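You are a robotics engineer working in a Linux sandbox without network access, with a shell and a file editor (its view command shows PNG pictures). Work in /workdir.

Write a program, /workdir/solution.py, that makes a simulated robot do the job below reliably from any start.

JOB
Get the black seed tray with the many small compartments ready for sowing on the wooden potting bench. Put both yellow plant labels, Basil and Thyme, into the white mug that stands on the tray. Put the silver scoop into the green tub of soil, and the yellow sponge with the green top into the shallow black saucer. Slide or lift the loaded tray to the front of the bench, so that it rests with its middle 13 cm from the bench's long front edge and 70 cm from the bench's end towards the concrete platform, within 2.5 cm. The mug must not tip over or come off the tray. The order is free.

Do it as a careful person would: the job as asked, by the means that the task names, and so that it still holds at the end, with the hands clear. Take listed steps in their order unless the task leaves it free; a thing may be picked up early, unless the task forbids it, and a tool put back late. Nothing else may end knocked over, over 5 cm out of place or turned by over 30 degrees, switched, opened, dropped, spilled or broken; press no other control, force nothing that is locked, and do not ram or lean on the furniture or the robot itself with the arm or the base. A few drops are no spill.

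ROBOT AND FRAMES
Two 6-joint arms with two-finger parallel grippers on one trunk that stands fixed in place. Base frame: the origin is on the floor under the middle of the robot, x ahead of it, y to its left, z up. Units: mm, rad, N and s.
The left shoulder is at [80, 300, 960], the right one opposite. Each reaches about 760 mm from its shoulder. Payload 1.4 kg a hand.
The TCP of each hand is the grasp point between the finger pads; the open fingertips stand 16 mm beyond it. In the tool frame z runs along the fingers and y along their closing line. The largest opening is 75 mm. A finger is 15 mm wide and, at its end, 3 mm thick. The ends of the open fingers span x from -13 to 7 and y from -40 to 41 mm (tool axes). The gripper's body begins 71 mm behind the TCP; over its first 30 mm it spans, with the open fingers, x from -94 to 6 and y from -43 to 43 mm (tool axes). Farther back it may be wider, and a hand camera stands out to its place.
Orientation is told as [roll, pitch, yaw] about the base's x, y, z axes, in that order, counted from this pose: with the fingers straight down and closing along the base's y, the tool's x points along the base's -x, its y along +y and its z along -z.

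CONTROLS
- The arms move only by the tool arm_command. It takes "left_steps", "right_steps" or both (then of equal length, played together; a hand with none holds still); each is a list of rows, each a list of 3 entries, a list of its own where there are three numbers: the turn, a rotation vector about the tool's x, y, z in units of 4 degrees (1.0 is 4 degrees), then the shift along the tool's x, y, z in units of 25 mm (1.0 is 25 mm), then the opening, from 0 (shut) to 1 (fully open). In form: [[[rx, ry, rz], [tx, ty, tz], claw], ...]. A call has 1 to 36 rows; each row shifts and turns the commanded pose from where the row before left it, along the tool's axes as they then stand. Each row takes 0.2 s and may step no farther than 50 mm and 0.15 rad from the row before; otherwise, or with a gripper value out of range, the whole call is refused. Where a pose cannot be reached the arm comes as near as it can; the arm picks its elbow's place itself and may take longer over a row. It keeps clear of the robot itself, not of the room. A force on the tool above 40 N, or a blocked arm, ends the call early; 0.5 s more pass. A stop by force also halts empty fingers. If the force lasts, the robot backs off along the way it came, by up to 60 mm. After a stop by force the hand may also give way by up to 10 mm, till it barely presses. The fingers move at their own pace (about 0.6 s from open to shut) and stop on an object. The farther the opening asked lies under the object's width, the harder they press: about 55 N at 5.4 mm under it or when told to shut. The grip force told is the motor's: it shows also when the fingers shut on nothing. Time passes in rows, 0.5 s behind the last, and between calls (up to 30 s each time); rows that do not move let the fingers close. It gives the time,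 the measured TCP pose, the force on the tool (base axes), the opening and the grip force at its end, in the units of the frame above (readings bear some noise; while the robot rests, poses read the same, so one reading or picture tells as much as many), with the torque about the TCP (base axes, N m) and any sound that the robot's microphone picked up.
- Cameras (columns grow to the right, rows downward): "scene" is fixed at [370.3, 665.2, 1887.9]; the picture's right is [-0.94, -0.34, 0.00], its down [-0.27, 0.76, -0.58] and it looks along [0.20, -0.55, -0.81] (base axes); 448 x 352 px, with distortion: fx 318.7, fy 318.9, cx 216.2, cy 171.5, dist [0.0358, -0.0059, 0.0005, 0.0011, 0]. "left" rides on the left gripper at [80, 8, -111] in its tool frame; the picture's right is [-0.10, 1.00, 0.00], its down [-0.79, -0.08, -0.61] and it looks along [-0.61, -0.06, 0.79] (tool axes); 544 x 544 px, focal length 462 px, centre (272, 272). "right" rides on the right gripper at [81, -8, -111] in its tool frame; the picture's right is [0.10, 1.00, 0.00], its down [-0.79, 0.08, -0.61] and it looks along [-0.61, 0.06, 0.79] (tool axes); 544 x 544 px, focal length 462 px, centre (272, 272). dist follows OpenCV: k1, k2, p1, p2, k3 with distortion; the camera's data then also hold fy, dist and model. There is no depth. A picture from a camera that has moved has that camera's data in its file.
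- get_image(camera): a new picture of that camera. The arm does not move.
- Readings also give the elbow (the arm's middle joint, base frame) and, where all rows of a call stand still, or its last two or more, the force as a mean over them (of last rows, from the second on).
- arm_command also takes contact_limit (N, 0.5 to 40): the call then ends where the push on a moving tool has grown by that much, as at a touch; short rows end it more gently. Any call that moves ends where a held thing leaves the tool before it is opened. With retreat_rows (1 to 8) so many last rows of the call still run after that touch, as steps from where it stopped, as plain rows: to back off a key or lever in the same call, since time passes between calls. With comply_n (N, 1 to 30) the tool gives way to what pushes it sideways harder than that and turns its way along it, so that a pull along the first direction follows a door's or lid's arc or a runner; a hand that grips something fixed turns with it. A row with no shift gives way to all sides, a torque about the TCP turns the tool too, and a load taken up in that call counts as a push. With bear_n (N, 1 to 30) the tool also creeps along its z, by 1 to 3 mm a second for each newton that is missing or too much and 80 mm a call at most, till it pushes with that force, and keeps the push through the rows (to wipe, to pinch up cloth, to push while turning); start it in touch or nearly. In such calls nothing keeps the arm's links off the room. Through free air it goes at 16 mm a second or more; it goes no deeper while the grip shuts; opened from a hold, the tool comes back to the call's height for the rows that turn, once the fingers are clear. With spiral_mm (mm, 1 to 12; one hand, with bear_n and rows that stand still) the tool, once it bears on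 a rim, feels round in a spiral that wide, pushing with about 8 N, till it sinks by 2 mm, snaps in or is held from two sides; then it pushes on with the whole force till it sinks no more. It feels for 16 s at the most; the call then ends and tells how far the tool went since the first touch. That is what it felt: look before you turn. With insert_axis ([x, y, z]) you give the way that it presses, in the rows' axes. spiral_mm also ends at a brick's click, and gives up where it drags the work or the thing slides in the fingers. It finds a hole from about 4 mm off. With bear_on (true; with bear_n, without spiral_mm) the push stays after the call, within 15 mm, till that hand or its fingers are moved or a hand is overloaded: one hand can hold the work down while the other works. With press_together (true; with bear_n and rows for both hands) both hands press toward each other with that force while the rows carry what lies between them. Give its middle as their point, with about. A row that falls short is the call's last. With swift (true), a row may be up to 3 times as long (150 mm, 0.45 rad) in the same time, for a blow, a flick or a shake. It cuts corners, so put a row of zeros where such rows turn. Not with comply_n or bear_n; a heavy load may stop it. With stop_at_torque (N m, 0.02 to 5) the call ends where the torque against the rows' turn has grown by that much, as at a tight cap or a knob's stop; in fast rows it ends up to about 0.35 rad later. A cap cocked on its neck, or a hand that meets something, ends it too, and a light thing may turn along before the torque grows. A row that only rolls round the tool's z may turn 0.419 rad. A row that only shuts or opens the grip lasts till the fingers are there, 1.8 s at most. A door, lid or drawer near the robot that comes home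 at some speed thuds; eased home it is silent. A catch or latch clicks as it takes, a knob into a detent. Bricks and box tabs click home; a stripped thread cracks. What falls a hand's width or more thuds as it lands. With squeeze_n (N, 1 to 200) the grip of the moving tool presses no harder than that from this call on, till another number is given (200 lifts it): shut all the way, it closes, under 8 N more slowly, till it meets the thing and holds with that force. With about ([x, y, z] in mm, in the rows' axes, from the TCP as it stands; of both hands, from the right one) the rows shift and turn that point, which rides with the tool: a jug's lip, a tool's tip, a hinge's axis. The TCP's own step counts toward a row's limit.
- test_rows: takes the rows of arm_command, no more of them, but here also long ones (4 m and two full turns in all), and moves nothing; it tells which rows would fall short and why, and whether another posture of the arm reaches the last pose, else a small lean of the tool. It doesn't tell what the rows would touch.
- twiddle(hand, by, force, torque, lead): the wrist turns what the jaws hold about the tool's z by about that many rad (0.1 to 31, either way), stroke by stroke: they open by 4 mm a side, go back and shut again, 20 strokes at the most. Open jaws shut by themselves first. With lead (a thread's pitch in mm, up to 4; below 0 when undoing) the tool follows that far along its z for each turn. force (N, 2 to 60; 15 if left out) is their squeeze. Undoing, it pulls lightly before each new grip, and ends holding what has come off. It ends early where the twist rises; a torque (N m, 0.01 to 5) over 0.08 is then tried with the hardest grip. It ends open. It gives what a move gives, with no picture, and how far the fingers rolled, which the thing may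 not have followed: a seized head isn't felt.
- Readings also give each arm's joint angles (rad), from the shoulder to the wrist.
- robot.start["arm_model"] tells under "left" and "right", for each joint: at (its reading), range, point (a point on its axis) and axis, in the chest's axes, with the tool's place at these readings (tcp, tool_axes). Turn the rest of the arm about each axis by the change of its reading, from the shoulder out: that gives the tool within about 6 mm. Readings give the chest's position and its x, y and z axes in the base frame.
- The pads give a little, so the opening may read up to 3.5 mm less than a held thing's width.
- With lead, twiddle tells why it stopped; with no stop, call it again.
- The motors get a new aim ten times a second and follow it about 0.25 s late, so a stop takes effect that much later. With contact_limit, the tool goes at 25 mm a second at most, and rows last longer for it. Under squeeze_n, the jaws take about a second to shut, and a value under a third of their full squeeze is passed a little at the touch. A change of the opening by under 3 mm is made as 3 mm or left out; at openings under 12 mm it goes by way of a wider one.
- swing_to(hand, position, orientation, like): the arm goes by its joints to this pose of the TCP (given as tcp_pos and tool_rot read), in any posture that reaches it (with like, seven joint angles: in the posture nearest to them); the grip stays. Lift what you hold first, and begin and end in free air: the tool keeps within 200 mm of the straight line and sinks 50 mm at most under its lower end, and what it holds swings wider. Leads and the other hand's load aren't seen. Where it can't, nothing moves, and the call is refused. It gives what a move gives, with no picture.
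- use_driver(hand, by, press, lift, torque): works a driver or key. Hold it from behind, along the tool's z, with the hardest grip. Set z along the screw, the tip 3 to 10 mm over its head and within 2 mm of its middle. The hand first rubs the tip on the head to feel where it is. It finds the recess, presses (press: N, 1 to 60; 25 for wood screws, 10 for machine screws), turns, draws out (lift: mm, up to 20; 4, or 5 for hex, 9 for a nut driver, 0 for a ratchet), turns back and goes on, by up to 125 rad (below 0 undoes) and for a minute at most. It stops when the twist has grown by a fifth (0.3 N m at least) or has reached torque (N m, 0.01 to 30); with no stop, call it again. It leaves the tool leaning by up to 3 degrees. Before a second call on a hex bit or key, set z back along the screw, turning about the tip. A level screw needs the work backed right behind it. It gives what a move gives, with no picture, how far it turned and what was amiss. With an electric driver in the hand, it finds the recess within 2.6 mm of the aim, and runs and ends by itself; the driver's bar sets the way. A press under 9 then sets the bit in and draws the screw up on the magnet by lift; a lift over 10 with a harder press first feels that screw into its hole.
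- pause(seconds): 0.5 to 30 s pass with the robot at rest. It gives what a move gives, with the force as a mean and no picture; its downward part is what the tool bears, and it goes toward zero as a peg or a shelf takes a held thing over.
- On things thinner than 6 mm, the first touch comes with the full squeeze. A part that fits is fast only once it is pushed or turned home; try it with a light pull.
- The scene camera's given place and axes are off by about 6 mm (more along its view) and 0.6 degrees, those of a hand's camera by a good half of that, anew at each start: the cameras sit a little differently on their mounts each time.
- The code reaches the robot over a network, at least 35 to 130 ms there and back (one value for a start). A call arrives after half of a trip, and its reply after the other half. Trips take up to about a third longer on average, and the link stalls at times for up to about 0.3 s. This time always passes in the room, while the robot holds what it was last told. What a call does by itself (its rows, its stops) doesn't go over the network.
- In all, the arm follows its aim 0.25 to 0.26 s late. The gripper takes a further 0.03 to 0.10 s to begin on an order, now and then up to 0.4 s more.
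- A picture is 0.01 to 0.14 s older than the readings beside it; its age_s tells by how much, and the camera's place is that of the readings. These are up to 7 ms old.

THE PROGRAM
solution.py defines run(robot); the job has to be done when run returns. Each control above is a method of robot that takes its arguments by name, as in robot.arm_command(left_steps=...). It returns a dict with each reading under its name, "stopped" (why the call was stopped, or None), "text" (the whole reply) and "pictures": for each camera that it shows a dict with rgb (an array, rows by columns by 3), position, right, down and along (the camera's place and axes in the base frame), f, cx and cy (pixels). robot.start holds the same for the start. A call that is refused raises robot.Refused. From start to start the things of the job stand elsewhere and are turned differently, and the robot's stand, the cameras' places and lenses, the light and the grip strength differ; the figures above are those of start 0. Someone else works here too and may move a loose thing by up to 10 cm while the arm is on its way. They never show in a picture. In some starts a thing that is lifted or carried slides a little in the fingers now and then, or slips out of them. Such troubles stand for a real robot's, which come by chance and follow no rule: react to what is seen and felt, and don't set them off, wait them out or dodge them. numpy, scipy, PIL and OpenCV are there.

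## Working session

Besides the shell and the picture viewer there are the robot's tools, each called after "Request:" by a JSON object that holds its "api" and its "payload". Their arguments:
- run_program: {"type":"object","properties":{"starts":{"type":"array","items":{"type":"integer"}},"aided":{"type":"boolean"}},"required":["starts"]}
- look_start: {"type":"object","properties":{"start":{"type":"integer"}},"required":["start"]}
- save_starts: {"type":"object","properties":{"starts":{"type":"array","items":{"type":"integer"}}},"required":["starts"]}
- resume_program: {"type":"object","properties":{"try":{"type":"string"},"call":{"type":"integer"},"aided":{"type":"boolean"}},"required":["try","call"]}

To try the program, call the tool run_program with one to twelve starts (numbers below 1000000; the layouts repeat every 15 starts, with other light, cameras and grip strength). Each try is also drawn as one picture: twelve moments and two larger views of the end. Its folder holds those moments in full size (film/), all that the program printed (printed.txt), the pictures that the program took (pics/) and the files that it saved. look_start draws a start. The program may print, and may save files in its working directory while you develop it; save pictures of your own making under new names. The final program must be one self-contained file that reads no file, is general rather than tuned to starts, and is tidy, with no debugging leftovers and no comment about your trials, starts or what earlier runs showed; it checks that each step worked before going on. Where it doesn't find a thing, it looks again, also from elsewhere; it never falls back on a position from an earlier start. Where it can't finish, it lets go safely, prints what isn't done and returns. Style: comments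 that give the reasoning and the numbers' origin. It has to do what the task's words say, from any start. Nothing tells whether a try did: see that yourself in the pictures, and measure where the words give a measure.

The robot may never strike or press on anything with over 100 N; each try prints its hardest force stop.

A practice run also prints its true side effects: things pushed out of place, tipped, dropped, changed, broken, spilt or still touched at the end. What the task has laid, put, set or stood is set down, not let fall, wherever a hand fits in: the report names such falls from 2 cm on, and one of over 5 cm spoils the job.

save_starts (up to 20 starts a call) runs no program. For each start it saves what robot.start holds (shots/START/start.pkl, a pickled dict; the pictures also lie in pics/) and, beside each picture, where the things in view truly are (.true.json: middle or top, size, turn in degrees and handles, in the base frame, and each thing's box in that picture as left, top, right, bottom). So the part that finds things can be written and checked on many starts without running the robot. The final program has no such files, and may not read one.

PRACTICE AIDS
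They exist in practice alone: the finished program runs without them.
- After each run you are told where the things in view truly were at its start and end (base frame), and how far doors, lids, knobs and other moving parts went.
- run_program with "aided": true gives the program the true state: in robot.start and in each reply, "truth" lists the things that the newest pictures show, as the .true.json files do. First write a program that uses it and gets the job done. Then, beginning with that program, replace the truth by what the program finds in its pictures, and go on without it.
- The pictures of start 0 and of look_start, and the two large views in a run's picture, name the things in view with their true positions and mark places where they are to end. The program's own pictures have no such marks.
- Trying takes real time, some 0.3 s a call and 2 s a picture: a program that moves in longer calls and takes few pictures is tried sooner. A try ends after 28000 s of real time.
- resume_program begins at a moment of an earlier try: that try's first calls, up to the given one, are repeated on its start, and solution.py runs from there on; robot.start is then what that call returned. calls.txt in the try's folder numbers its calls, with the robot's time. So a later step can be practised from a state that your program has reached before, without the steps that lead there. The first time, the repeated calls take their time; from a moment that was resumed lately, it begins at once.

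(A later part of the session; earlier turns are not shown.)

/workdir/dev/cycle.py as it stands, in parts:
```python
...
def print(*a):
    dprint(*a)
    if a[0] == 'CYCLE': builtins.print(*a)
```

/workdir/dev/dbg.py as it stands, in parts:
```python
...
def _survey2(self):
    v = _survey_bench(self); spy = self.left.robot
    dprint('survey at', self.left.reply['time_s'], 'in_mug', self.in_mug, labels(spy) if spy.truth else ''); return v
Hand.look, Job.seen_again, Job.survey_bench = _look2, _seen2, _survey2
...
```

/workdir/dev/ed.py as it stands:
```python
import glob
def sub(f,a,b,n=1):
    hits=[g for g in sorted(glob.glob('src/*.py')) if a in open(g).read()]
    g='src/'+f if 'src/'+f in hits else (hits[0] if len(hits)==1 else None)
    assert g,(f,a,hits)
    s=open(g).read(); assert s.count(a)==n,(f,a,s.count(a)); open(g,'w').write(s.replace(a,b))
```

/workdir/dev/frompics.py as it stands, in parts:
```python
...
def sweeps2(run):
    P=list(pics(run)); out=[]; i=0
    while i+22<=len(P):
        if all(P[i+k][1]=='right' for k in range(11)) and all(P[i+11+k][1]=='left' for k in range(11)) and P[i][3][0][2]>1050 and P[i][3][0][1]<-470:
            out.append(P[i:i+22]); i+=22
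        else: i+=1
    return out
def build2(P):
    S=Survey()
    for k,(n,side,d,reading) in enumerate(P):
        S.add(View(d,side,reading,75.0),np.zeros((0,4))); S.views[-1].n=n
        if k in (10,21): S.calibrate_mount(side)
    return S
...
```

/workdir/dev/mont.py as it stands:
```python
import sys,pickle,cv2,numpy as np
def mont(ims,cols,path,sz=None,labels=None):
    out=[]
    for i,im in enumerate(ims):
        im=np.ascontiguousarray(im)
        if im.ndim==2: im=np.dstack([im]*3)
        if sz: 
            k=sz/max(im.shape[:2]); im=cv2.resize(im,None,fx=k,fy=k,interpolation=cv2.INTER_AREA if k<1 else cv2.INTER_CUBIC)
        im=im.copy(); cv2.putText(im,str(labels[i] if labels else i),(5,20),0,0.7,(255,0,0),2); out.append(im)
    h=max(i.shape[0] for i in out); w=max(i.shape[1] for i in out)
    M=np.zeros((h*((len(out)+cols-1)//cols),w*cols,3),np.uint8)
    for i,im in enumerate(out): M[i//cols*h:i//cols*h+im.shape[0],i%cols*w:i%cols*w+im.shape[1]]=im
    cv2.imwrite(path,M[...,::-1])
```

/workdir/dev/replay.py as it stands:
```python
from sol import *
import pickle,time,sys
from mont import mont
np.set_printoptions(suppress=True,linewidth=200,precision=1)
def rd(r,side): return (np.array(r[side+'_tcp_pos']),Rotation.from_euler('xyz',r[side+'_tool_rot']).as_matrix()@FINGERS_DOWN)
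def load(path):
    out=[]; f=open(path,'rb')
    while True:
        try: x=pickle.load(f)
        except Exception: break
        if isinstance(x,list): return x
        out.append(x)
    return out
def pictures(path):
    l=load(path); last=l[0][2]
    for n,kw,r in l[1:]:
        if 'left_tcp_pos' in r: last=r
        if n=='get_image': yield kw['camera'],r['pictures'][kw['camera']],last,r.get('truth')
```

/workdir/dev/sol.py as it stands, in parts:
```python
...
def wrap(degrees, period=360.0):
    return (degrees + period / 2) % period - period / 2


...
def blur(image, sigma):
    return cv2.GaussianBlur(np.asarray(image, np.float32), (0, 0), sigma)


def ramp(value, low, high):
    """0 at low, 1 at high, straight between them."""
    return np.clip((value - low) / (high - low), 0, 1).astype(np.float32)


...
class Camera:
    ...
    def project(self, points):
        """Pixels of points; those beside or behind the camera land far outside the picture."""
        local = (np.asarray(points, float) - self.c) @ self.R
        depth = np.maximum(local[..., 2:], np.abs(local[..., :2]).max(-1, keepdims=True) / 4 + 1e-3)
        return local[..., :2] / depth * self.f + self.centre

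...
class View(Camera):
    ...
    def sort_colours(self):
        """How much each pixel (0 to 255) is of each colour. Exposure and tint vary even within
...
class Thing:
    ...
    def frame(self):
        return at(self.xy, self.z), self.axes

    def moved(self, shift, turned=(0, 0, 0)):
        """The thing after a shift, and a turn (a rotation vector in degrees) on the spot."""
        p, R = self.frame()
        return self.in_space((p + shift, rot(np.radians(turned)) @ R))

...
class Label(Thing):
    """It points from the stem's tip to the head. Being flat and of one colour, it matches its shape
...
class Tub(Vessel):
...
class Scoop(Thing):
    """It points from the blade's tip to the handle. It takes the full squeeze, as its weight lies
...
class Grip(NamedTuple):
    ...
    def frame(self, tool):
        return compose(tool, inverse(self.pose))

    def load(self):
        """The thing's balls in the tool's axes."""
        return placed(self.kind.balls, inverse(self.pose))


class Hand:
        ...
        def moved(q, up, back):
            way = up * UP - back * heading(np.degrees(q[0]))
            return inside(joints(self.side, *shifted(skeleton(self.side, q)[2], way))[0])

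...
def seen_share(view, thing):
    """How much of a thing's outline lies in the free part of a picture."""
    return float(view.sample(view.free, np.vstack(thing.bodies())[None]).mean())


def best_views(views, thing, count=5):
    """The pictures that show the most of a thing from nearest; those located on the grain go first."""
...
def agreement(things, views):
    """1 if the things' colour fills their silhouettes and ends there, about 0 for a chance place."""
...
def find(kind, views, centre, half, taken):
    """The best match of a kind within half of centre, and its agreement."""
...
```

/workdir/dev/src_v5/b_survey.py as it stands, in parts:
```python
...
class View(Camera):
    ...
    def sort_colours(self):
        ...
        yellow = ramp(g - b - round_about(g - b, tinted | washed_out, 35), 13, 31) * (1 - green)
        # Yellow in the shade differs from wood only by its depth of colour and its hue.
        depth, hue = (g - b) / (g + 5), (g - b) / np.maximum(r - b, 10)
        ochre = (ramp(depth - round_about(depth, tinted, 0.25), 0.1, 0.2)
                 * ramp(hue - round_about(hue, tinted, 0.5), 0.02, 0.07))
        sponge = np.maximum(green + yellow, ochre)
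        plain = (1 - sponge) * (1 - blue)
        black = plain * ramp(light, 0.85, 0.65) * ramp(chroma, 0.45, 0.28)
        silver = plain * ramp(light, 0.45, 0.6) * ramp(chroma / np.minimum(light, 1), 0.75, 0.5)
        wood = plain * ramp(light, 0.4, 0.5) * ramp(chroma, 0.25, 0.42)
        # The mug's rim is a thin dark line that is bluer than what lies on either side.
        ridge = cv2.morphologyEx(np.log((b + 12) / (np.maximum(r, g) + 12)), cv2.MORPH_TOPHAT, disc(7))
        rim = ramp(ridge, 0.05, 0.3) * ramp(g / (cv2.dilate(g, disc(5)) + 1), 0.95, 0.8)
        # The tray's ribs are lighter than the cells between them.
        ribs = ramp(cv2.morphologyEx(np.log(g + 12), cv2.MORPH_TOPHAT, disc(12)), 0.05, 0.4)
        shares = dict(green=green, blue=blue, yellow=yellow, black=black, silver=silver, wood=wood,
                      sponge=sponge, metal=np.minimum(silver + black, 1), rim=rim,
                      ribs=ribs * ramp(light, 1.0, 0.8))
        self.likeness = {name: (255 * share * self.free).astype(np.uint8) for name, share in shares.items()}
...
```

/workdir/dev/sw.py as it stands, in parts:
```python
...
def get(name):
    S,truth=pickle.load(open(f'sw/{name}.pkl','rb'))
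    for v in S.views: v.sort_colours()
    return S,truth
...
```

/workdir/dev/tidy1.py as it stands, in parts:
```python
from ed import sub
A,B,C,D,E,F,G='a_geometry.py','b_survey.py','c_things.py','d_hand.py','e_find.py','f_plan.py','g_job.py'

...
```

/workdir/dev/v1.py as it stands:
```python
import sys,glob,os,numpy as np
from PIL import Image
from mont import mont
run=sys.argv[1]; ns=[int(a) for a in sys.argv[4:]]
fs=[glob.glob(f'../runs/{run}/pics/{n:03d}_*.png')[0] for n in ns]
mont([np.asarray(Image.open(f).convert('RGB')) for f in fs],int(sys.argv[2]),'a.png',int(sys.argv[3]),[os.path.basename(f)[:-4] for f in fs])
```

```bash
cd /workdir/dev; cat > c2.py <<'E'
from frompics import *
def cache3(run,which):
    for n,P in enumerate(sweeps2(run)):
        f=f'sw2/{run}_{n}.pkl'
        if os.path.exists(f) or n not in which: continue
        S=build2(P)
        for v in S.views: v.likeness=None; v.descriptors=None
        S.pairs=[]
        pickle.dump((S,{}),open(f,'wb'))
for r in sys.argv[2:]: cache3(r,eval(sys.argv[1]))
E
export OMP_NUM_THREADS=1 OPENBLAS_NUM_THREADS=1
(python3 c2.py "(0,)" 024_start73 024_start74 024_start75 024_start76 024_start77 024_start78 026_start84 &
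python3 c2.py "(0,)" 026_start79 026_start80 026_start81 026_start82; python3 c2.py "(0,1,2,3)" 026_start83; wait); ls sw2 | wc -l
cat > v7.py <<'E'
# scoop finding, by variant of the silver likeness
from frompics import *
import json
def truth(n):
    for k in (n%15,n%15+15):
        for g in glob.glob(f'../shots/{k}/pics/*.true.json'):
            d=json.load(open(g)); d=d['things'] if isinstance(d,dict) else d
            x=[x for x in d if 'scoop' in x['name']]; t=[x for x in d if 'soil tub' in x['name']]
            if x and t: return x[0],t[0]
names={}
for f in sorted(glob.glob('sw/*_0.pkl')+glob.glob('sw2/*_0.pkl')+glob.glob('sw2/*83_[123].pkl')): names[f.split('start')[1]]=f
for key in sorted(names)[int(sys.argv[1])::2]:
    S,_=pickle.load(open(names[key],'rb')); n=int(key.split('_')[0]); x,t=truth(n)
    views=[v for v in S.views if seen_share(v,Scoop((*x['centre'][:2],x['yaw'])))>0.05 or seen_share(v,Tub((*t['centre'][:2],0)))>0.3]
    for v in views: v.sort_colours(); v.s0=v.likeness['silver']
    tub=find(Tub,views,np.array(t['centre'],float),60,[])[0]; off=tub.xy-t['centre'][:2]; out=[]
    for var in range(3):
        for v in views:
            r,g,b=blur(v.rgb,0.8).transpose(2,0,1)
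            k=[1,1-ramp(g,248,254)*ramp(b,253,243),1-ramp(g,248,254)*ramp(b,248,236)][var]
            v.likeness['silver']=(v.s0*k).astype(np.uint8)
        s,q=find(Scoop,views,np.array(x['centre'],float),140,[tub]); T=Scoop((*(x['centre'][:2]+off),x['yaw']))
        e=(s.frame()[0]-T.frame()[0])@T.axes
        out.append('%.2f %4.0f %3.0f %4.0f |'%(q,e[0],e[1],wrap(s.yaw-T.yaw)))
    print(key[:-4],n%15,'sat %.2f'%np.mean([(v.rgb[...,1]>250).mean() for v in views]),*out,flush=True)
E
(python3 v7.py 0 > o1.txt & python3 v7.py 1 > o2.txt; wait); sort o1.txt o2.txt
```

```text
28
31_0 1 sat 0.00 0.51   -0  -0    1 | 0.51   -0  -0    1 | 0.51   -0  -0    1 |
33_0 3 sat 0.03 0.50    2  -1    1 | 0.53    2  -1    1 | 0.53    2  -1    1 |
35_0 5 sat 0.04 0.51    4  -1   -0 | 0.52    4  -1   -0 | 0.51    4  -1   -0 |
37_0 7 sat 0.02 0.45    1   3    4 | 0.45   -1   3    4 | 0.45   -1   3    4 |
39_0 9 sat 0.01 0.48    4  -3    0 | 0.47    4  -3    0 | 0.48    4  -3    0 |
41_0 11 sat 0.01 0.54   -3   1    2 | 0.54   -3   1    2 | 0.54   -3   1    2 |
43_0 13 sat 0.01 0.42   -3   0   -2 | 0.42   -3   0   -2 | 0.42   -3   0   -2 |
46_0 1 sat 0.02 0.44   -2  -0    1 | 0.45   -2  -0    1 | 0.45   -2  -0    1 |
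49_0 4 sat 0.01 0.52   -1  -0    2 | 0.52   -1  -0    2 | 0.52   -1  -0    2 |
51_0 6 sat 0.02 0.52    2   1    0 | 0.52    2   1    0 | 0.53    2   1    0 |
54_0 9 sat 0.01 0.57    3  -2   -0 | 0.57    3  -2   -0 | 0.57    3  -2   -0 |
56_0 11 sat 0.00 0.57   -4   0    2 | 0.57   -4   0    2 | 0.57   -4   0    2 |
58_0 13 sat 0.02 0.48   -2   0   -2 | 0.48   -2   0   -2 | 0.48   -2   0   -2 |
60_0 0 sat 0.01 0.44    0  -1    1 | 0.43    0  -1    1 | 0.44    0  -1    1 |
62_0 2 sat 0.10 0.47   -0  -0    1 | 0.49   -1   0    1 | 0.50   -1   0    1 |
64_0 4 sat 0.00 0.56   -2  -0    2 | 0.56   -2  -0    2 | 0.56   -2  -0    2 |
67_0 7 sat 0.00 0.20   72 155 -149 | 0.20   72 155 -149 | 0.20   72 155 -149 |
69_0 9 sat 0.02 0.57    3  -2   -1 | 0.58    3  -2   -1 | 0.58    3  -2   -1 |
71_0 11 sat 0.01 0.58   -3  -1    2 | 0.58   -3  -1    2 | 0.58   -3  -1    2 |
73_0 13 sat 0.02 0.48   -3   0    0 | 0.48   -3   0    0 | 0.48   -3   0    0 |
75_0 0 sat 0.03 0.42   -0  -0    1 | 0.40   -0  -0    1 | 0.41   -0  -0    1 |
77_0 2 sat 0.02 0.51   -1  -0    1 | 0.50   -1  -0    1 | 0.51   -1  -0    1 |
79_0 4 sat 0.04 0.47   -3  -1    2 | 0.48   -3  -1    2 | 0.48   -3  -1    2 |
81_0 6 sat 0.01 0.21   81 150  -30 | 0.22   81 150  -30 | 0.22   81 150  -30 |
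83_0 8 sat 0.09 0.33   -1   1    3 | 0.34   -1  -0    2 | 0.36   -1  -0    2 |
83_2 8 sat 0.11 0.34   -1   3   -6 | 0.32   -1   3   -7 | 0.34   -1   3   -7 |
84_0 9 sat 0.01 0.48    5  -3    0 | 0.48    5  -3    0 | 0.48    5  -3    0 |Traceback (most recent call last):
  File "/workdir/dev/v7.py", line 23, in <module>
    e=(s.frame()[0]-T.frame()[0])@T.axes
       ^^^^^^^
AttributeError: 'NoneType' object has no attribute 'frame'
```

```bash
cd /workdir/dev; cat > v6.py <<'E'
from frompics import *
from mont import mont
np.set_printoptions(suppress=True,precision=1,linewidth=200)
S,V,sc,tub,tray=pickle.load(open('v4.pkl','rb'))
true=Scoop((495,390,90))
for v in V.values(): v.s0=v.likeness['silver']; v.m0=v.likeness['metal']
for var in range(3):
  for v in V.values():
    r,g,b=blur(v.rgb,0.8).transpose(2,0,1)
    k=[1,1-ramp(g,248,254)*ramp(b,253,243),1-ramp(g,248,254)*ramp(b,248,236)][var]
    v.likeness['silver']=(v.s0*k).astype(np.uint8)
  for g in ((206,209,212),(234,237,240),(250,254,256),(278,281,284)):
    vs=[V[n] for n in g]; t,q=find(Scoop,vs,sc.xy,140,[tub,tray]); print(var,g,t.pose,*[round(a,2) for a in(q,agreement([sc],vs),agreement([true],vs))],[round(agreement([true.moved([0,d,0])],vs),2) for d in(-40,-20,20,40)])
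E
python3 v6.py
```

```text
0 (206, 209, 212) [499.3 388.3  90.2] 0.37 0.31 0.35 [0.27, 0.33, 0.23, 0.12]
0 (234, 237, 240) [501.8 314.5 -94. ] 0.39 0.32 0.37 [0.27, 0.33, 0.25, 0.16]
0 (250, 254, 256) [495.8 371.   92. ] 0.35 0.28 0.32 [0.29, 0.34, 0.28, 0.21]
0 (278, 281, 284) [495.8 392.5  88. ] 0.37 0.34 0.36 [0.25, 0.3, 0.3, 0.24]
1 (206, 209, 212) [494.3 393.5  86. ] 0.35 0.3 0.33 [0.21, 0.26, 0.27, 0.19]
1 (234, 237, 240) [494.  394.   84.8] 0.35 0.31 0.34 [0.21, 0.27, 0.27, 0.2]
1 (250, 254, 256) [494.8 398.   84. ] 0.36 0.31 0.33 [0.21, 0.28, 0.29, 0.22]
1 (278, 281, 284) [493.8 395.5  83. ] 0.35 0.31 0.33 [0.19, 0.25, 0.28, 0.23]
2 (206, 209, 212) [495.3 393.3  86.5] 0.37 0.32 0.35 [0.23, 0.29, 0.27, 0.17]
2 (234, 237, 240) [494.3 393.5  86. ] 0.37 0.32 0.36 [0.22, 0.28, 0.28, 0.2]
2 (250, 254, 256) [494.8 398.   84. ] 0.38 0.33 0.34 [0.24, 0.3, 0.31, 0.23]
2 (278, 281, 284) [493.8 395.5  83. ] 0.37 0.33 0.36 [0.21, 0.27, 0.3, 0.25]
```

```bash
cd /workdir/dev; python3 - <<'E'
from ed import sub
sub('b_survey.py','''        silver = plain * ramp(light, 0.45, 0.6) * ramp(chroma / np.minimum(light, 1), 0.75, 0.5)
''','''        silver = plain * ramp(light, 0.45, 0.6) * ramp(chroma / np.minimum(light, 1), 0.75, 0.5)
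        silver *= 1 - ramp(g, 248, 254) * ramp(b, 248, 236)      # washed-out wood still lacks some blue
''')
E
python3 build.py; python3 v1.py 026_start83 5 300 341 348 352 453 466 572 575 578 581 583 609 611 613 635 637; sed -n 488,520p ../runs/026_start83/calls.txt | tr '\n' ';'
```

```text
488 1157.4 s get_image;489 1160.6 s arm_command;490 1160.7 s get_image;491 1166.1 s arm_command;492 1168.9 s arm_command;493 1169.0 s get_image;494 1172.1 s arm_command;495 1172.2 s get_image;496 1175.6 s arm_command;497 1175.7 s get_image;498 1178.6 s arm_command;499 1178.7 s get_image;500 1181.4 s arm_command;501 1181.5 s get_image;502 1186.0 s arm_command;503 1186.0 s get_image;504 1189.0 s arm_command;505 1189.1 s get_image;506 1192.2 s arm_command;507 1192.3 s get_image;508 1195.4 s arm_command;509 1195.5 s get_image;510 1203.9 s arm_command;511 1204.8 s arm_command;512 1204.9 s get_image;513 1208.2 s arm_command;514 1208.2 s get_image;515 1213.6 s arm_command;516 1227.2 s arm_command;517 1227.3 s get_image;518 1228.6 s arm_command;519 1234.5 s arm_command;520 1234.6 s get_image;
```

View /workdir/dev/a.png

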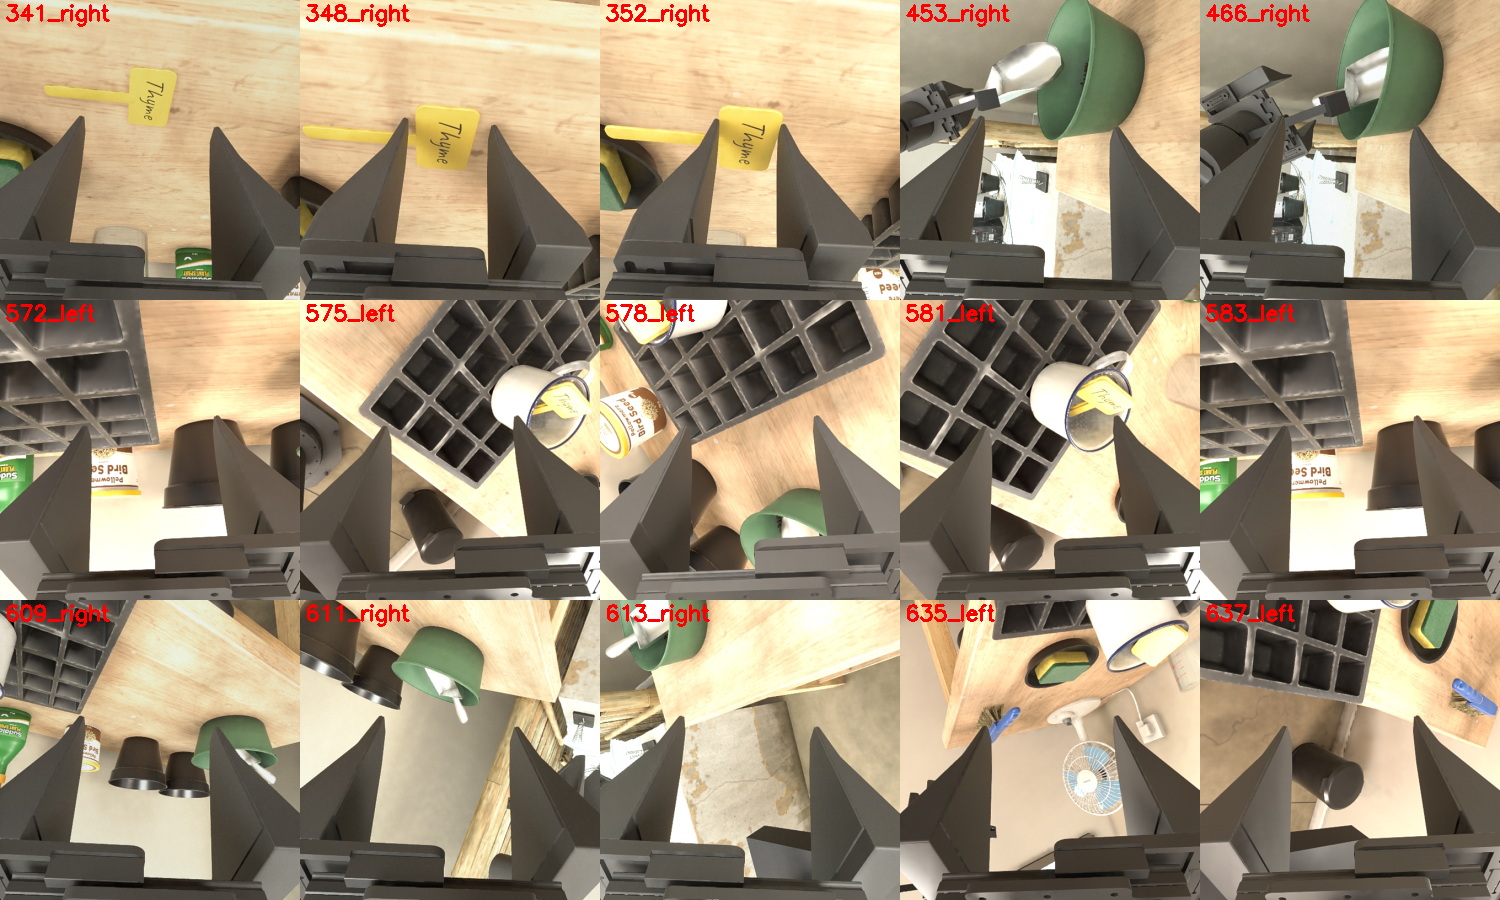

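```bash
cd /workdir/runs; for d in 01[568]_* 02[1257]_*; do [ -f $d/debug.txt ] || continue; s=$(grep -c "left the tool\|slipped" $d/debug.txt); echo "$d slips=$s $(grep '^hold' $d/debug.txt | python3 -c "
import sys,re
o=[]
for l in sys.stdin:
    x=[float(a) for a in re.findall(r'-?\d+\.?\d*',l)]
    if len(x)>=6 and x[5]>x[4]+0.08: o.append('w%.0f(%.0f,%.0f,%.0f)%.2f>%.2f'%tuple(x[:6]))
print(*o[:5])")"; done
```

```text
015_start35 slips=1 w61(-6,-4,-30)0.37>0.54 w10(-2,0,0)0.74>0.87
015_start36 slips=1 w61(-2,-0,-0)0.60>0.81 w52(-0,-0,-5)0.64>0.87
015_start37 slips=0 w47(-4,-3,-5)0.43>0.78
015_start38 slips=0 w35(0,4,0)0.64>0.84 w44(-8,-4,-3)0.30>0.91
015_start39 slips=0 w35(-2,2,4)0.67>0.83 w52(4,4,0)0.44>0.91
015_start40 slips=0 w35(-2,0,2)0.59>0.70 w35(-2,0,-0)0.65>0.76 w49(-4,0,-8)0.66>0.86
015_start41 slips=1 w54(3,3,0)0.46>0.76
015_start42 slips=0 w35(0,2,0)0.61>0.70 w35(-0,4,0)0.74>0.85 w51(0,-2,-6)0.65>0.77 w51(-0,2,-5)0.66>0.86
015_start43 slips=0 w50(-4,5,-6)0.62>0.91
015_start44 slips=0 w48(-5,-2,-5)0.31>0.85
016_start35 slips=1 w44(-3,2,0)0.41>0.75
016_start36 slips=1 w51(0,4,-2)0.45>0.57 w35(2,0,-4)0.83>0.92
016_start37 slips=0 w43(-4,-6,-2)0.16>0.68 w35(3,0,-32)0.41>0.59
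016_start40 slips=0 w51(3,1,0)0.66>0.75 w51(0,6,-1)0.43>0.63 w35(-2,0,0)0.73>0.93
016_start41 slips=1 w49(-4,4,2)0.09>0.76 w61(14,-40,-34)0.33>0.53
016_start43 slips=0 w49(-5,1,-2)0.22>0.84
018_start48 slips=0 
018_start49 slips=0 
018_start50 slips=1 w46(-2,4,-0)0.47>0.58 w61(-3,4,-0)0.63>0.72 w35(-1,-2,-0)0.73>0.94
018_start51 slips=0 w49(2,11,12)0.12>0.75 w49(-7,-8,-15)0.45>0.59
018_start52 slips=0 w43(-4,-2,-1)0.22>0.68 w35(2,0,0)0.66>0.75 w35(2,0,0)0.75>0.86
018_start56 slips=0 w35(0,0,-6)0.85>0.98
021_start57 slips=0 w54(3,2,-1)0.60>0.77 w54(-3,5,-0)0.53>0.67 w51(-2,4,-3)0.69>0.88
021_start58 slips=0 w53(-6,-4,-16)0.65>0.82
021_start59 slips=0 w51(-1,0,-0)0.74>0.84 w51(-4,0,-4)0.60>0.74
021_start60 slips=0 w54(-7,-2,-16)0.58>0.80
021_start61 slips=0 w40(-6,8,-1)0.25>0.70
021_start62 slips=0 w47(-4,2,0)0.17>0.82 w35(2,0,0)0.56>0.72 w35(2,0,0)0.55>0.71
022_start59 slips=0 w48(-6,2,-2)0.15>0.85
022_start60 slips=0 w51(-2,6,-2)0.62>0.79 w35(0,0,2)0.75>0.87 w35(-2,0,-0)0.68>0.86
022_start61 slips=0 
022_start63 slips=0 w45(0,-3,0)0.74>0.85 w45(0,-2,0)0.71>0.79 w35(0,2,0)0.79>0.88 w35(0,2,0)0.39>0.48 w35(0,2,0)0.40>0.50
022_start64 slips=2 w54(1,4,0)0.75>0.88 w61(-4,2,2)0.69>0.98 w35(0,-2,0)0.79>0.91
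022_start66 slips=0 w52(0,7,2)0.61>0.77
025_start74 slips=0 w48(-4,2,-2)0.42>0.91
025_start75 slips=0 w54(-4,-5,-16)0.59>0.81 w35(1,2,0)0.72>0.87
025_start76 slips=1 w10(0,2,-4)0.80>0.94
027_start73 slips=0 w49(-4,4,-2)0.28>0.85
027_start80 slips=1 w61(-8,-2,-31)0.39>0.52 w61(-6,0,6)0.46>0.83
027_start81 slips=0 w49(4,9,15)0.23>0.69 w10(-4,0,10)0.81>0.97 w35(2,0,-16)0.11>0.49 w49(4,10,14)0.35>0.71
027_start83 slips=1 w35(5,-4,-7)0.80>0.98 w51(21,-7,-6)0.27>0.59
```

```bash
cd /workdir/runs; for d in 0[12]*; do [ -f $d/debug.txt ] || continue; grep -A12 "^DROP label\|left the tool" $d/debug.txt | grep "^DROP label\|left the tool\|^survey at" | cut -c1-200 | sed "s/^/$d /; s/Looking again, as the //; s/(right hand).*//; s/survey at//" ; done | head -90
```

```text
015_start35 right arm was stopped: stopped in row 25 
015_start36 right arm was stopped: stopped in row 10 
015_start41 right arm was stopped: stopped in row 6 
016_start35 right arm was stopped: stopped in row 7 
016_start35  377.2 in_mug 2 [([568.0, 52.0, 976.0], -19.0, 52, [934.0, 1019.0]), ([562.0, 53.0, 981.0], -44.0, 62, [929.0, 1032.0])]
016_start36 right arm was stopped: stopped in row 9 
016_start36  307.0 in_mug 0 [([512.0, -273.0, 883.0], 1.0, 4, [880.0, 886.0]), ([476.0, -294.0, 881.0], -3.0, 0, [880.0, 882.0])]
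016_start41 right arm was stopped: stopped in row 8 
016_start41  382.9 in_mug 2 [([580.0, 39.0, 976.0], -12.0, 52, [934.0, 1018.0]), ([574.0, 38.0, 980.0], -39.0, 61, [929.0, 1032.0])]
017_start30 DROP label 0.54 [ 561.1  -63.8 1016.4] [ 0.5 -0.3  0.8]
017_start30 DROP label 0.59 [ 564.1  -92.3 1015.4] [ 0.6 -0.4  0.7]
017_start30 DROP label 0.73 [ 580.4  -16.2 1076. ] [ 0.8 -0.2  0.6]
017_start31 DROP label 0.54 [ 629.3  -88.4 1008.6] [ 0.4 -0.3  0.9]
017_start31 DROP label 0.59 [ 667.4   23.9 1061.3] [0.7 0.1 0.7]
017_start31 DROP label 0.73 [ 612.7   24.2 1087.6] [ 0.9 -0.1  0.4]
017_start32 DROP label 0.54 [ 599.8  -36.  1038.5] [ 0.7 -0.3  0.7]
017_start32 DROP label 0.59 [ 603.8  -74.1 1025.1] [ 0.6 -0.3  0.7]
017_start32 DROP label 0.73 [ 637.8   -6.4 1067.1] [ 0.7 -0.3  0.6]
017_start33 DROP label 0.54 [ 557.3  -49.4 1013.7] [ 0.6 -0.3  0.8]
017_start33 DROP label 0.59 [ 564.7  -78.6 1019.8] [ 0.6 -0.3  0.7]
017_start34 DROP label 0.61 [ 581.5  -62.2 1028.4] [ 0.7 -0.   0.7]
017_start34 DROP label 0.59 [ 572.8  -17.2 1056. ] [ 0.8 -0.2  0.6]
017_start38 DROP label 0.72 [ 619.9    3.4 1075.9] [ 0.8 -0.2  0.5]
017_start38 DROP label 0.88 [ 618.4   24.3 1113.6] [ 1.  -0.   0.3]
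018_start50 right arm was stopped: stopped in row 23 
019_start45 DROP label 0.21 [ 516.  -149.7  968.4] [ 0.1 -0.2  1. ]
019_start46 DROP label 0.25 [ 578.8 -185.5  973. ] [ 0.1 -0.2  1. ]
019_start47 DROP label 0.69 [ 614.7   -5.9 1072.6] [ 0.8 -0.2  0.5]
019_start53 DROP label 0.78 [ 620.6   11.5 1090.3] [ 0.9 -0.1  0.4]
019_start53 right arm was stopped: stopped in row 7 
019_start54 DROP label 0.2 [ 581.4 -135.   979.8] [ 0.2 -0.2  1. ]
019_start55 DROP label 0.9 [ 609.6   67.7 1112.3] [ 0.9 -0.1  0.4]
022_start64 right arm was stopped: stopped in row 12 
022_start64 left arm was stopped: stopped in row 4 (left hand): the held thing left the tool; the commanded pose is now the measured one.
025_start76 FAILED the right arm was stopped: stopped in row 6 
027_start80 right arm was stopped: stopped in row 25 
027_start80  595.1 in_mug 1 [([567.0, 52.0, 976.0], -53.0, 52, [933.0, 1020.0]), ([660.0, -58.0, 881.0], -124.0, 180, [880.0, 882.0])]
027_start83 right arm was stopped: stopped in row 11 
027_start83  569.8 in_mug 1 [([533.0, -99.0, 881.0], -3.0, 0, [880.0, 882.0]), ([628.0, 37.0, 976.0], -116.0, 52, [933.0, 1019.0])]
```

```bash
cd /workdir/dev; cat > v8.py <<'E'
from sw import *
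for f in sorted(glob.glob('sw/01[5-9]*.pkl')+glob.glob('sw/02*.pkl')):
    S,T=pickle.load(open(f,'rb')); m=np.array(T['enamel mug'][0]['centre'])[:2]-[16,0]
    odd=[(np.round(np.array(x['centre'][:2])-m).tolist(),x['centre'][2],x['tilt'],x['foot_top_z']) for x in T.get('plant label',[]) if x['foot_top_z'][1]>888 and not (np.linalg.norm(x['centre'][:2]-m)<30 and x['foot_top_z'][0]<945)]
    if odd: print(f[3:-4],odd)
E
python3 v8.py; for d in 019_start45 019_start47 019_start53 019_start46; do echo $d; grep -v "^filled\|^confirm\|^hold\|^touch\|^down\|^shut" ../runs/$d/debug.txt | grep -A14 "DROP label" | cut -c1-150 | head -18; done
```

```text
017_start31_2 [([133.0, -41.0], 933.0, 86, [882.0, 984.0])]
017_start31_3 [([133.0, -41.0], 933.0, 88, [882.0, 984.0])]
017_start31_4 [([133.0, -41.0], 933.0, 88, [882.0, 984.0])]
017_start34_1 [([11.0, -96.0], 894.0, 143, [865.0, 923.0])]
017_start34_2 [([11.0, -96.0], 894.0, 144, [866.0, 922.0])]
017_start34_3 [([11.0, -96.0], 894.0, 144, [866.0, 922.0])]
017_start34_4 [([11.0, -96.0], 894.0, 144, [866.0, 922.0])]
019_start55_2 [([-82.0, 101.0], 931.0, 180, [930.0, 932.0])]
019_start55_3 [([-82.0, 101.0], 931.0, 180, [930.0, 932.0])]
019_start55_4 [([-82.0, 101.0], 931.0, 180, [930.0, 932.0])]
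019_start55_5 [([-82.0, 101.0], 931.0, 180, [930.0, 932.0])]
019_start55_6 [([-82.0, 101.0], 931.0, 180, [930.0, 932.0])]
019_start55_7 [([-85.0, 100.0], 931.0, 180, [930.0, 932.0])]
019_start45
DROP label 0.21 [ 516.  -149.7  968.4] [ 0.1 -0.2  1. ]
Looking again, as dropped on purpose.
corner [444. 620.   0.] 0.03407009 20
tray [597.5  72.5 186.1] 0.82
mug [581.   27.2   0. ] 0.26
tub [681.2 435.2   0. ] 1.0
saucer [ 650.5 -397.5    0. ] 0.64
brush [ 526.5 -551.    90. ] 0.73
sponge [ 662.6 -365.4  180. ] 0.48
scoop [488.8 393.   91.2] 0.39
labels [array([ 488.7, -237.6,   96.6]), array([ 512.7, -152. ,   82.8])] 0.97
survey at 429.2 in_mug 0 [([518.0, -153.0, 882.0], -7.0, 1, [880.0, 885.0]), ([495.0, -239.0, 881.0], 7.0, 0, [880.0, 882.0])]
plan left scoop [74.7  1.9 28.8] [-10.9 -39.5  -7. ]
DROP scoop 0.77 [ 618.2  457.3 1049.5] [ 0.4 -0.2  0.9]
Looking again, as dropped on purpose.
019_start47
DROP label 0.69 [ 614.7   -5.9 1072.6] [ 0.8 -0.2  0.5]
Looking again, as dropped on purpose.
corner [445.6 617.9   0.5] 0.03718151 22
tray [647.4  82.3   6.6] 0.73
mug [630.5  37.6   0. ] 0.32
tub [677.5 422.1   0. ] 0.86
saucer [ 632.  -346.4    0. ] 0.68
brush [ 539.  -552.9   91. ] 0.74
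sponge [ 659.4 -314.3  164. ] 0.53
scoop [484.8 410.9  95.5] 0.4
labels [array([ 523. , -228.4,   90.5]), array([ 618.3, -117.6,   98.8])] 0.94
survey at 422.7 in_mug 0 [([616.0, -120.0, 881.0], 8.0, 0, [880.0, 882.0]), ([520.0, -230.0, 881.0], 0.0, 0, [880.0, 882.0])]
plan left scoop [73.6  1.4 28.8] [-29.7 -29.6  -4.8]
scoop [527.1 346.4  94.5] 0.43
plan left scoop [73.6  1.4 28.8] [-29.7 -29.6  -4.8]
019_start53
DROP label 0.78 [ 620.6   11.5 1090.3] [ 0.9 -0.1  0.4]
Looking again, as dropped on purpose.
corner [445.6 622.9   0.5] 0.036936443 22
tray [647.4  87.    6.5] 0.71
mug [631.3  42.3   0. ] 0.26
tub [646.5 416.1   0. ] 0.81
saucer [ 633.  -342.2    0. ] 0.66
brush [ 541.  -547.4   91. ] 0.73
sponge [ 648.1 -309.1    5. ] 0.54
scoop [490.8 395.4  92. ] 0.38
labels [array([ 524.2, -224.9,   90.8])] 0.97
survey at 416.9 in_mug 1 [([638.0, 42.0, 1011.0], -69.0, 0, [1010.0, 1012.0]), ([520.0, -230.0, 881.0], 0.0, 0, [880.0, 882.0])]
plan left scoop [74.2  1.9 28.7] [-20.9 -39.5  -7. ]
DROP scoop 0.24 [514.  410.4 974.6] [ 0.1 -0.   1. ]
Looking again, as dropped on purpose.
019_start46
DROP label 0.25 [ 578.8 -185.5  973. ] [ 0.1 -0.2  1. ]
Looking again, as dropped on purpose.
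corner [497.3 621.2   0.2] 0.019859927 21
tray [627.9  97.    6.4] 0.68
mug [611.9  52.8   0. ] 0.24
tub [696. 413.   0.] 0.86
saucer [ 714.2 -428.     0. ] 0.79
brush [ 585. -551.   90.] 0.73
sponge None 0.0
sponge [ 720.8 -318.9  188.5] 0.7
scoop [524.  389.6  90. ] 0.38
labels [array([ 559.6, -166.3,   90.1]), array([ 574.8, -197.1,   59.8])] 0.98
survey at 420.0 in_mug 0 [([559.0, -170.0, 881.0], 0.0, 0, [880.0, 882.0]), ([574.0, -201.0, 883.0], -31.0, 3, [880.0, 886.0])]
plan left scoop [74.7  1.9 28.8] [-10.9 -39.5  -7. ]
DROP scoop 0.87 [ 650.2  441.  1070. ] [ 0.4 -0.2  0.9]
```

```bash
cd /workdir/dev; cat e_find_stray.txt; export OMP_NUM_THREADS=1; python3 c2.py "(1,2)" 026_start79 & python3 - <<'E'
from sw import *
from mont import mont
ims=[];lab=[]
for name in ('017_start31_2','017_start34_1','019_start55_2','019_start53_1'):
    S,T=get(name)
    x=[x for x in T['plant label'] if x['foot_top_z'][1]>888][0]; print(name,T['plant label'])
    p=np.array(x['centre'],float); th=Label((*p[:2],0),p[2])
    for v in best_views(S.views,th,5):
        u=v.project(p).astype(int); im=cv2.copyMakeBorder(v.rgb,150,150,150,150,0)[u[1]:u[1]+300,u[0]:u[0]+300]; ims.append(im); lab.append(name[9:11])
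mont(ims,5,'a.png',280,lab)
E
wait
```

```text
# ---------------------------------------------------------------- finding things

def silhouette(view, things):
    mask = np.zeros(view.free.shape, np.uint8)
    for thing in things:
        for body in thing.bodies():
            hull = cv2.convexHull(np.round(view.project(body) * 16).astype(np.int32))
            if thing.colour == "rim":
                cv2.polylines(mask, [hull], True, 1, 3, shift=4)
            else:
                cv2.fillConvexPoly(mask, hull, 1, shift=4)
    return mask


def without(views, things):
    """Copies of pictures that leave out where the things stand."""
    copies = [copy.copy(view) for view in views]
    for view in copies:
        view.free = view.free * (1 - cv2.dilate(silhouette(view, things), disc(3)))
    return copies


def evidence(view, kind):
    """For each pixel, 1 if it speaks for this kind of thing, down to -1 if against it."""
    def like(colour):
        return view.likeness[colour].astype(np.float32) / 255

    if kind is Mug:
        image = like("rim")
    elif kind is Label:              # closed over the lettering
        image = 2 * cv2.morphologyEx(like("yellow"), cv2.MORPH_CLOSE, disc(2)) - 1
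    elif kind is Stray:              # part of it may be hidden in a cell
        image = cv2.morphologyEx(like("yellow"), cv2.MORPH_CLOSE, disc(2)) * 1.4 - 0.4
    elif kind in (Tray, Saucer):     # their glints, and what is in or over them, say little
        image = like("black") - like("wood") - 0.2 * (like("silver") + like("sponge"))
    elif kind in (Tub, Sponge):      # nor do the soil, or the sheen on the sponge's top
        image = like(kind.colour) - like("wood") - 0.2 * like("metal")
    elif kind is Scoop:              # much of it mirrors the wood
        image = 1.35 * np.minimum(1.5 * like("silver"), 1) - 0.35
    else:
        image = 2 * like(kind.colour) - 1
    return image * view.free


def seen_share(view, thing):
    """How much of a thing's outline lies in the free part of a picture."""
    return float(view.sample(view.free, np.vstack(thing.bodies())[None]).mean())


def best_views(views, thing, count=5):
    def worth(view):
        return seen_share(view, thing) / np.linalg.norm(view.c - at(thing.xy, thing.z)) * (0.2 + view.located)
    return [view for view in sorted(views, key=worth, reverse=True)[:count] if seen_share(view, thing) > 0.15]


def climb(score, start, steps, finest):
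    """Maximises a score by steps along each coordinate, halving them down to a share finest."""
    best, value, scale = np.array(start, float), score(np.array(start, float)), 1.0
    while scale >= finest:
        before = value
        for k in np.nonzero(steps)[0]:
            for sign in (1, -1):
                trial = best.copy()
                trial[k] += sign * scale * steps[k]
                if (result := score(trial)) > value:
                    best, value = trial, result
                    break
        if value == before:
            scale /= 2
    return best, value


def covered(things, views, images):
    return sum(cv2.sumElems(cv2.copyTo(image, silhouette(view, things)))[0] for view, image in zip(views, images))


def fit(things, views, step=4.0):
    """Shifts and turns things of one kind till they cover the most evidence; gives that too."""
    kind = type(things[0])
    poses, value = np.ravel([thing.pose for thing in things]), 0.0
    steps = np.tile([step, step, step if kind.period else 0], len(things))

    def posed(poses):
        return [thing.moved_to(pose) for thing, pose in zip(things, poses.reshape(-1, 3))]

    def on_lines(poses):
        points = posed(poses)[0].to_world(kind.lines[1])[None]
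        return sum(view.sample(image, points).sum() for view, image in zip(views, images))

    if kind is not Mug:
        images = [evidence(view, kind) for view in views]
        poses, value = climb(lambda poses: covered(posed(poses), views, images), poses, steps, 0.06)
    for sigma in (8, 4, 2) if kind.lines else ():
        images = [blur(view.likeness[kind.lines[0]], sigma) for view in views]
        poses, value = climb(on_lines, poses, steps * sigma / 8, 0.1)
    return posed(poses), value


def agreement(things, views):
    """1 if the things' colour fills their silhouettes and ends there, about 0 for a chance place."""
    inner, outer = [], []
    for view in views:
        image, mask = evidence(view, type(things[0])), silhouette(view, things)
        inner.append(image[(mask & view.free) > 0])
        outer.append(image[(cv2.dilate(mask, disc(12)) - cv2.dilate(mask, disc(3))) & view.free > 0])
    inner, outer = np.concatenate(inner + [[]]), np.concatenate(outer + [[]])
    if min(len(inner), len(outer)) < 150:
        return 0.0
    return float(inner.mean() - outer.mean()) / (1 if isinstance(things[0], Mug) else 2)


def overlaid(views, images, points):
    """The mean of images at points; each counts by how finely it shows a level there."""
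    total, weight = 0.0, 0.3
    for view, image in zip(views, images):
        sharp = np.minimum(1e3 * (view.c[2] - BENCH_Z) / np.linalg.norm(points - view.c, axis=2) ** 2, 4) ** 2
        total += view.sample(image, points) * sharp
        weight += view.sample(view.free.astype(np.float32), points) * sharp
    return (total / weight).astype(np.float32)


def candidates(kind, views, centre, half, taken, count):
    """The places where a kind's ground plan best matches all pictures laid over each other,
    leaving out those that other things have taken."""
    sample = kind((0, 0, 0))
    points = np.vstack(sample.bodies())
    reach = np.linalg.norm(points[:, :2], axis=1).max() + 15
    step = 2.0 if kind in (Label, Mug) else 4.0
    grid = Grid(centre, np.add(half, reach), step)
    images = [blur(evidence(view, kind), 1.5) for view in views]
    # A tall thing smears away from the cameras at its foot, and towards them at its top.
    levels = points[:, 2].mean() + np.array([-0.8, 0.8]) * points[:, 2].std()
    fused = np.minimum(*(overlaid(views, images, grid.points(z)) for z in levels))
    fused -= fused.min()
    level = grid.points(sample.z)
    patch = Grid((0, 0), step * (int(reach / step) + 0.5), step).points(sample.z) + [step / 2, step / 2, 0]
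    found, vacant = [], (np.abs(level[..., :2] - centre[:2]) < half).all(2)
    for thing in taken:
        vacant &= thing.outside(level, flat=True) > 0
    for yaw in np.arange(0, kind.period or 1, 8):
        gap = kind((0, 0, yaw)).outside(patch, flat=True)
        if kind is Mug:
            gap = np.abs(np.linalg.norm(patch[..., :2], axis=2) - 43) - 3
        inside, ring = gap < 0, (gap > 2) & (gap < 14)
        match = vacant * cv2.filter2D(fused, -1, inside / inside.sum() - 0.5 * ring / ring.sum(),
                                      borderType=cv2.BORDER_CONSTANT)
        for row, column in np.argwhere((match == cv2.dilate(match, disc(4))) & (match > 0.6 * match.max())):
            found.append((match[row, column], kind((*grid.to_world((column, row)), yaw))))
    chosen = []
    for _, thing in sorted(found, key=lambda item: -item[0]):
        if all(np.linalg.norm(thing.xy - other.xy) > 12
               or abs(wrap(thing.yaw - other.yaw, kind.period or 1)) > 20 for other in chosen):
            chosen.append(thing)
        if len(chosen) == count:
            break
    return chosen


def find(kind, views, centre, half, taken):
    """The best match of a kind within half of centre, and its agreement."""
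    best = None, 0.0
    for guess in candidates(kind, views, centre, half, taken, 4):
        some = best_views(views, guess)
        things = fit([guess], some)[0]
        quality = agreement(things, some)
        if quality > best[1] and (np.abs(things[0].xy - centre[:2]) < np.add(half, 20)).all():
            best = things[0], quality
    return best


def find_labels(views, centre, half, taken, count):
    """One label, or two that may lie across each other, and their agreement."""
    guesses = candidates(Label, views, centre, half, taken, 3 if count == 1 else 30)
    if not guesses:
        return [], 0.0
    groups = []
    for first in guesses[:4]:
        some = best_views(views, first, 4)
        images = [evidence(view, Label) for view in some]
        masks = {id(guess): [silhouette(view, [guess]) for view in some] for guess in guesses}

        def added(other):
            return sum(image[theirs > mine].sum() for image, theirs, mine
                       in zip(images, masks[id(other)], masks[id(first)]))

        partners = sorted((other for other in guesses if other is not first), key=added, reverse=True)
        groups += [[first]] if count == 1 else [[first, other] for other in partners[:2]]
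    some = list({id(view): view for group in groups[:1] for label in group
                 for view in best_views(views, label, 3)}.values())
    labels = max((fit(group, some, 2.0) for group in groups), key=lambda result: result[1], default=[[]])[0]
    return labels, min((agreement(labels, best_views(views, label, 3)) for label in labels), default=0.0)


def find_stray(views, centre, half):
    """A label at any height and lean, and its agreement. Its head is where the pictures' yellow meets."""
    grid, levels = Grid(centre, half, 4.0), BENCH_Z + np.arange(10, 100, 10)
    images = [blur(evidence(view, Stray), 1.5) for view in views]
    yellow = np.array([blur(overlaid(views, images, grid.points(z)), 1.5) for z in levels])
    level, row, column = np.unravel_index(yellow.argmax(), yellow.shape)
    head = at(grid.to_world((column, row)), levels[level])
    some = best_views(views, Stray(at(head, 0), head[2]), 6)
    images = [evidence(view, Stray) for view in some]

    def posed(by):
        R = rot(by[3:])
        return Stray.in_space((head + by[:3] - 30 * R[:, 0], R))

    def score(by):
        return covered([posed(by)], some, images)

    guesses = [np.r_[0, 0, 0, rot_vector(turn(2, yaw) @ turn(1, pitch) @ turn(0, roll))] for yaw, pitch, roll
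               in np.radians(list(itertools.product(range(0, 360, 30), range(-75, 76, 30), (-45, 0, 45, 90))))]
    by = max((climb(score, guess, np.array([8, 8, 8, 0.2, 0.2, 0.2]), 0.05)
              for guess in sorted(guesses, key=score)[-6:]), key=lambda result: result[1])[0]
    p, R = posed(by).frame()
    if R[:, 2] @ (UP - heading(0)) < 0:      # both faces are alike; its top is the one that a hand comes at
        p, R = p + 2 * R[:, 2], R @ turn(0, np.pi)
    label = Stray.in_space((p, R))
    return label, agreement([label], best_views(views, label))


def filled(vessel, kind, views):
    """The share of a vessel's mouth that shows a kind's colour, in the pictures that see it best."""
    mouth, rim = vessel.hollow[1::2]
    points = Grid(vessel.xy, mouth, 2.0).points(vessel.z + rim)
    points = points[np.linalg.norm(points[..., :2] - vessel.xy, axis=2) < mouth - 4][None]
    shares = []
    for view in best_views(views, vessel):
        if (seen := view.sample(view.free, points)).mean() > 0.3:
            shares.append(view.sample(view.likeness[kind.colour], points).sum() / 255 / seen.sum())
    note("filled", vessel.name, np.array(shares) * 100)
    return float(np.median(shares)) if shares else 0.0


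def find_corner(views):
    """The bench's front corner at the robot's left, as a flat pose whose yaw points to the back.

    Along an edge the light board meets the dark below it: at the board's top, or, where a camera
    looks at that side of it, at its underside."""
    grid = Grid((600, 100), (250, 750), 2.0)
    points, steps = grid.points(BENCH_Z), []
    for axis, inward in ((0, 1), (1, -1)):
        total, seen = 0, 1.0
        for view in views:
            level = points - BOARD * UP * (inward * (points[..., axis:axis + 1] - view.c[axis]) > 0)
            free = cv2.erode(view.sample(view.free, level) * view.resolves(level), disc(3))
            light = blur(np.log(view.sample(blur(view.rgb[..., 0], 0.8), level) + 12), 1)
            total = total + np.clip(inward * np.gradient(light, axis=1 - axis), -0.08, 0.08) * free
            seen = seen + free
        steps.append((total / seen).astype(np.float32))

    def line_scores(image, points):
        cells = grid.to_cell(points).astype(np.float32)
        return cv2.remap(image, cells[..., 0], cells[..., 1], cv2.INTER_LINEAR).sum(1)

    best = -np.inf, None
    depths, widths = np.arange(370.0, 600), np.arange(430.0, 820)
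    for yaw in np.arange(-12, 12.1, 0.25):
        back, left = heading(yaw), heading(yaw + 90)
        front = line_scores(steps[0], depths[:, None, None] * back + np.arange(-600, 600, 4)[:, None] * left)
        along = depths[front.argmax()] + np.arange(0, 300, 4)
        end = line_scores(steps[1], widths[:, None, None] * left + along[:, None] * back)
        if front.max() + end.max() > best[0]:
            corner = depths[front.argmax()] * back + widths[end.argmax()] * left
            best = front.max() + end.max(), at(corner, yaw), min(front.max() / 300, end.max() / 75)
    return best[1:]


def edge_shown(label, other, views):
    """How plainly a label's edge shows where it crosses the other: only the upper one's does."""
    points = Grid(label.xy, 60, 0.5).points(label.z + 3)
    gap = label.outside(points, flat=True)
    edge = points[(np.abs(gap) < 0.25) & (other.outside(points, flat=True) < -2)]
    if len(edge) < 10:
        return 0.0
    normal = np.stack([label.outside(edge + step, flat=True) - label.outside(edge - step, flat=True)
                       for step in np.eye(3) / 2], -1)
    across = edge[:, None] + normal[:, None] * np.arange(-2.5, 2.6, 0.5)[:, None]
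    contrasts = []
    for view in views:
        seen = view.sample(view.free, across).min(1) > 0
        if seen.mean() > 0.5:
            profile = view.sample(blur(view.rgb, 0.5).sum(2), across[seen])
            profile = cv2.blur(profile, (1, 7))
            contrasts.append(np.percentile(profile[:, :5].max(1) - profile[:, 3:].min(1), 35))
    return float(np.mean(contrasts)) if contrasts else 0.0


def fit_held(grip, view, tool):
    """The grip as a picture of the hand shows it. Between flat fingers a thing can only slide along
    them and turn about their closing line; a slide is believed if it explains the picture far better."""
    image = evidence(view, grip.kind)

    def slid(by):
        return grip._replace(pose=compose(grip.pose, (np.array([by[0], 0, by[1]]), turn(1, np.radians(by[2])))))

    def shown(by):
        return [grip.kind.in_space(slid(by).frame(tool))]

    def score(by):       # where the picture leaves a slide open, it is taken to be small
        return covered(shown(by), [view], [image]) - 40 * np.abs(by).sum()

    by = max((climb(score, (0, 0, angle), np.full(3, 4.0), 0.1) for angle in (0, -20, 20)),
             key=lambda result: result[1])[0]
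    before, after = (agreement(shown(each), [view]) for each in (np.zeros(3), by))
    note("hold", view.opening, by, before, after)
    return slid(by) if after > max(grip.kind.enough, before + 0.12) else grip
017_start31_2 [{'name': 'plant label', 'centre': [560.0, -170.0, 881.0], 'size': [62.0, 105.0, 2.0], 'yaw': 0.0, 'tilt': 0, 'foot_top_z': [880.0, 882.0]}, {'name': 'plant label', 'centre': [744.0, 7.0, 933.0], 'size': [62.0, 105.0, 2.0], 'yaw': -29.0, 'tilt': 86, 'foot_top_z': [882.0, 984.0]}]
017_start34_1 [{'name': 'plant label', 'centre': [510.0, -170.0, 881.0], 'size': [62.0, 105.0, 2.0], 'yaw': 1.0, 'tilt': 0, 'foot_top_z': [880.0, 882.0]}, {'name': 'plant label', 'centre': [592.0, -66.0, 894.0], 'size': [62.0, 105.0, 2.0], 'yaw': 85.0, 'tilt': 143, 'foot_top_z': [865.0, 923.0]}]
019_start55_2 [{'name': 'plant label', 'centre': [547.0, 186.0, 931.0], 'size': [62.0, 105.0, 2.0], 'yaw': -107.0, 'tilt': 180, 'foot_top_z': [930.0, 932.0]}, {'name': 'plant label', 'centre': [520.0, -180.0, 881.0], 'size': [62.0, 105.0, 2.0], 'yaw': 0.0, 'tilt': 0, 'foot_top_z': [880.0, 882.0]}]Traceback (most recent call last):
  File "<stdin>", line 6, in <module>
IndexError: list index out of range
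```

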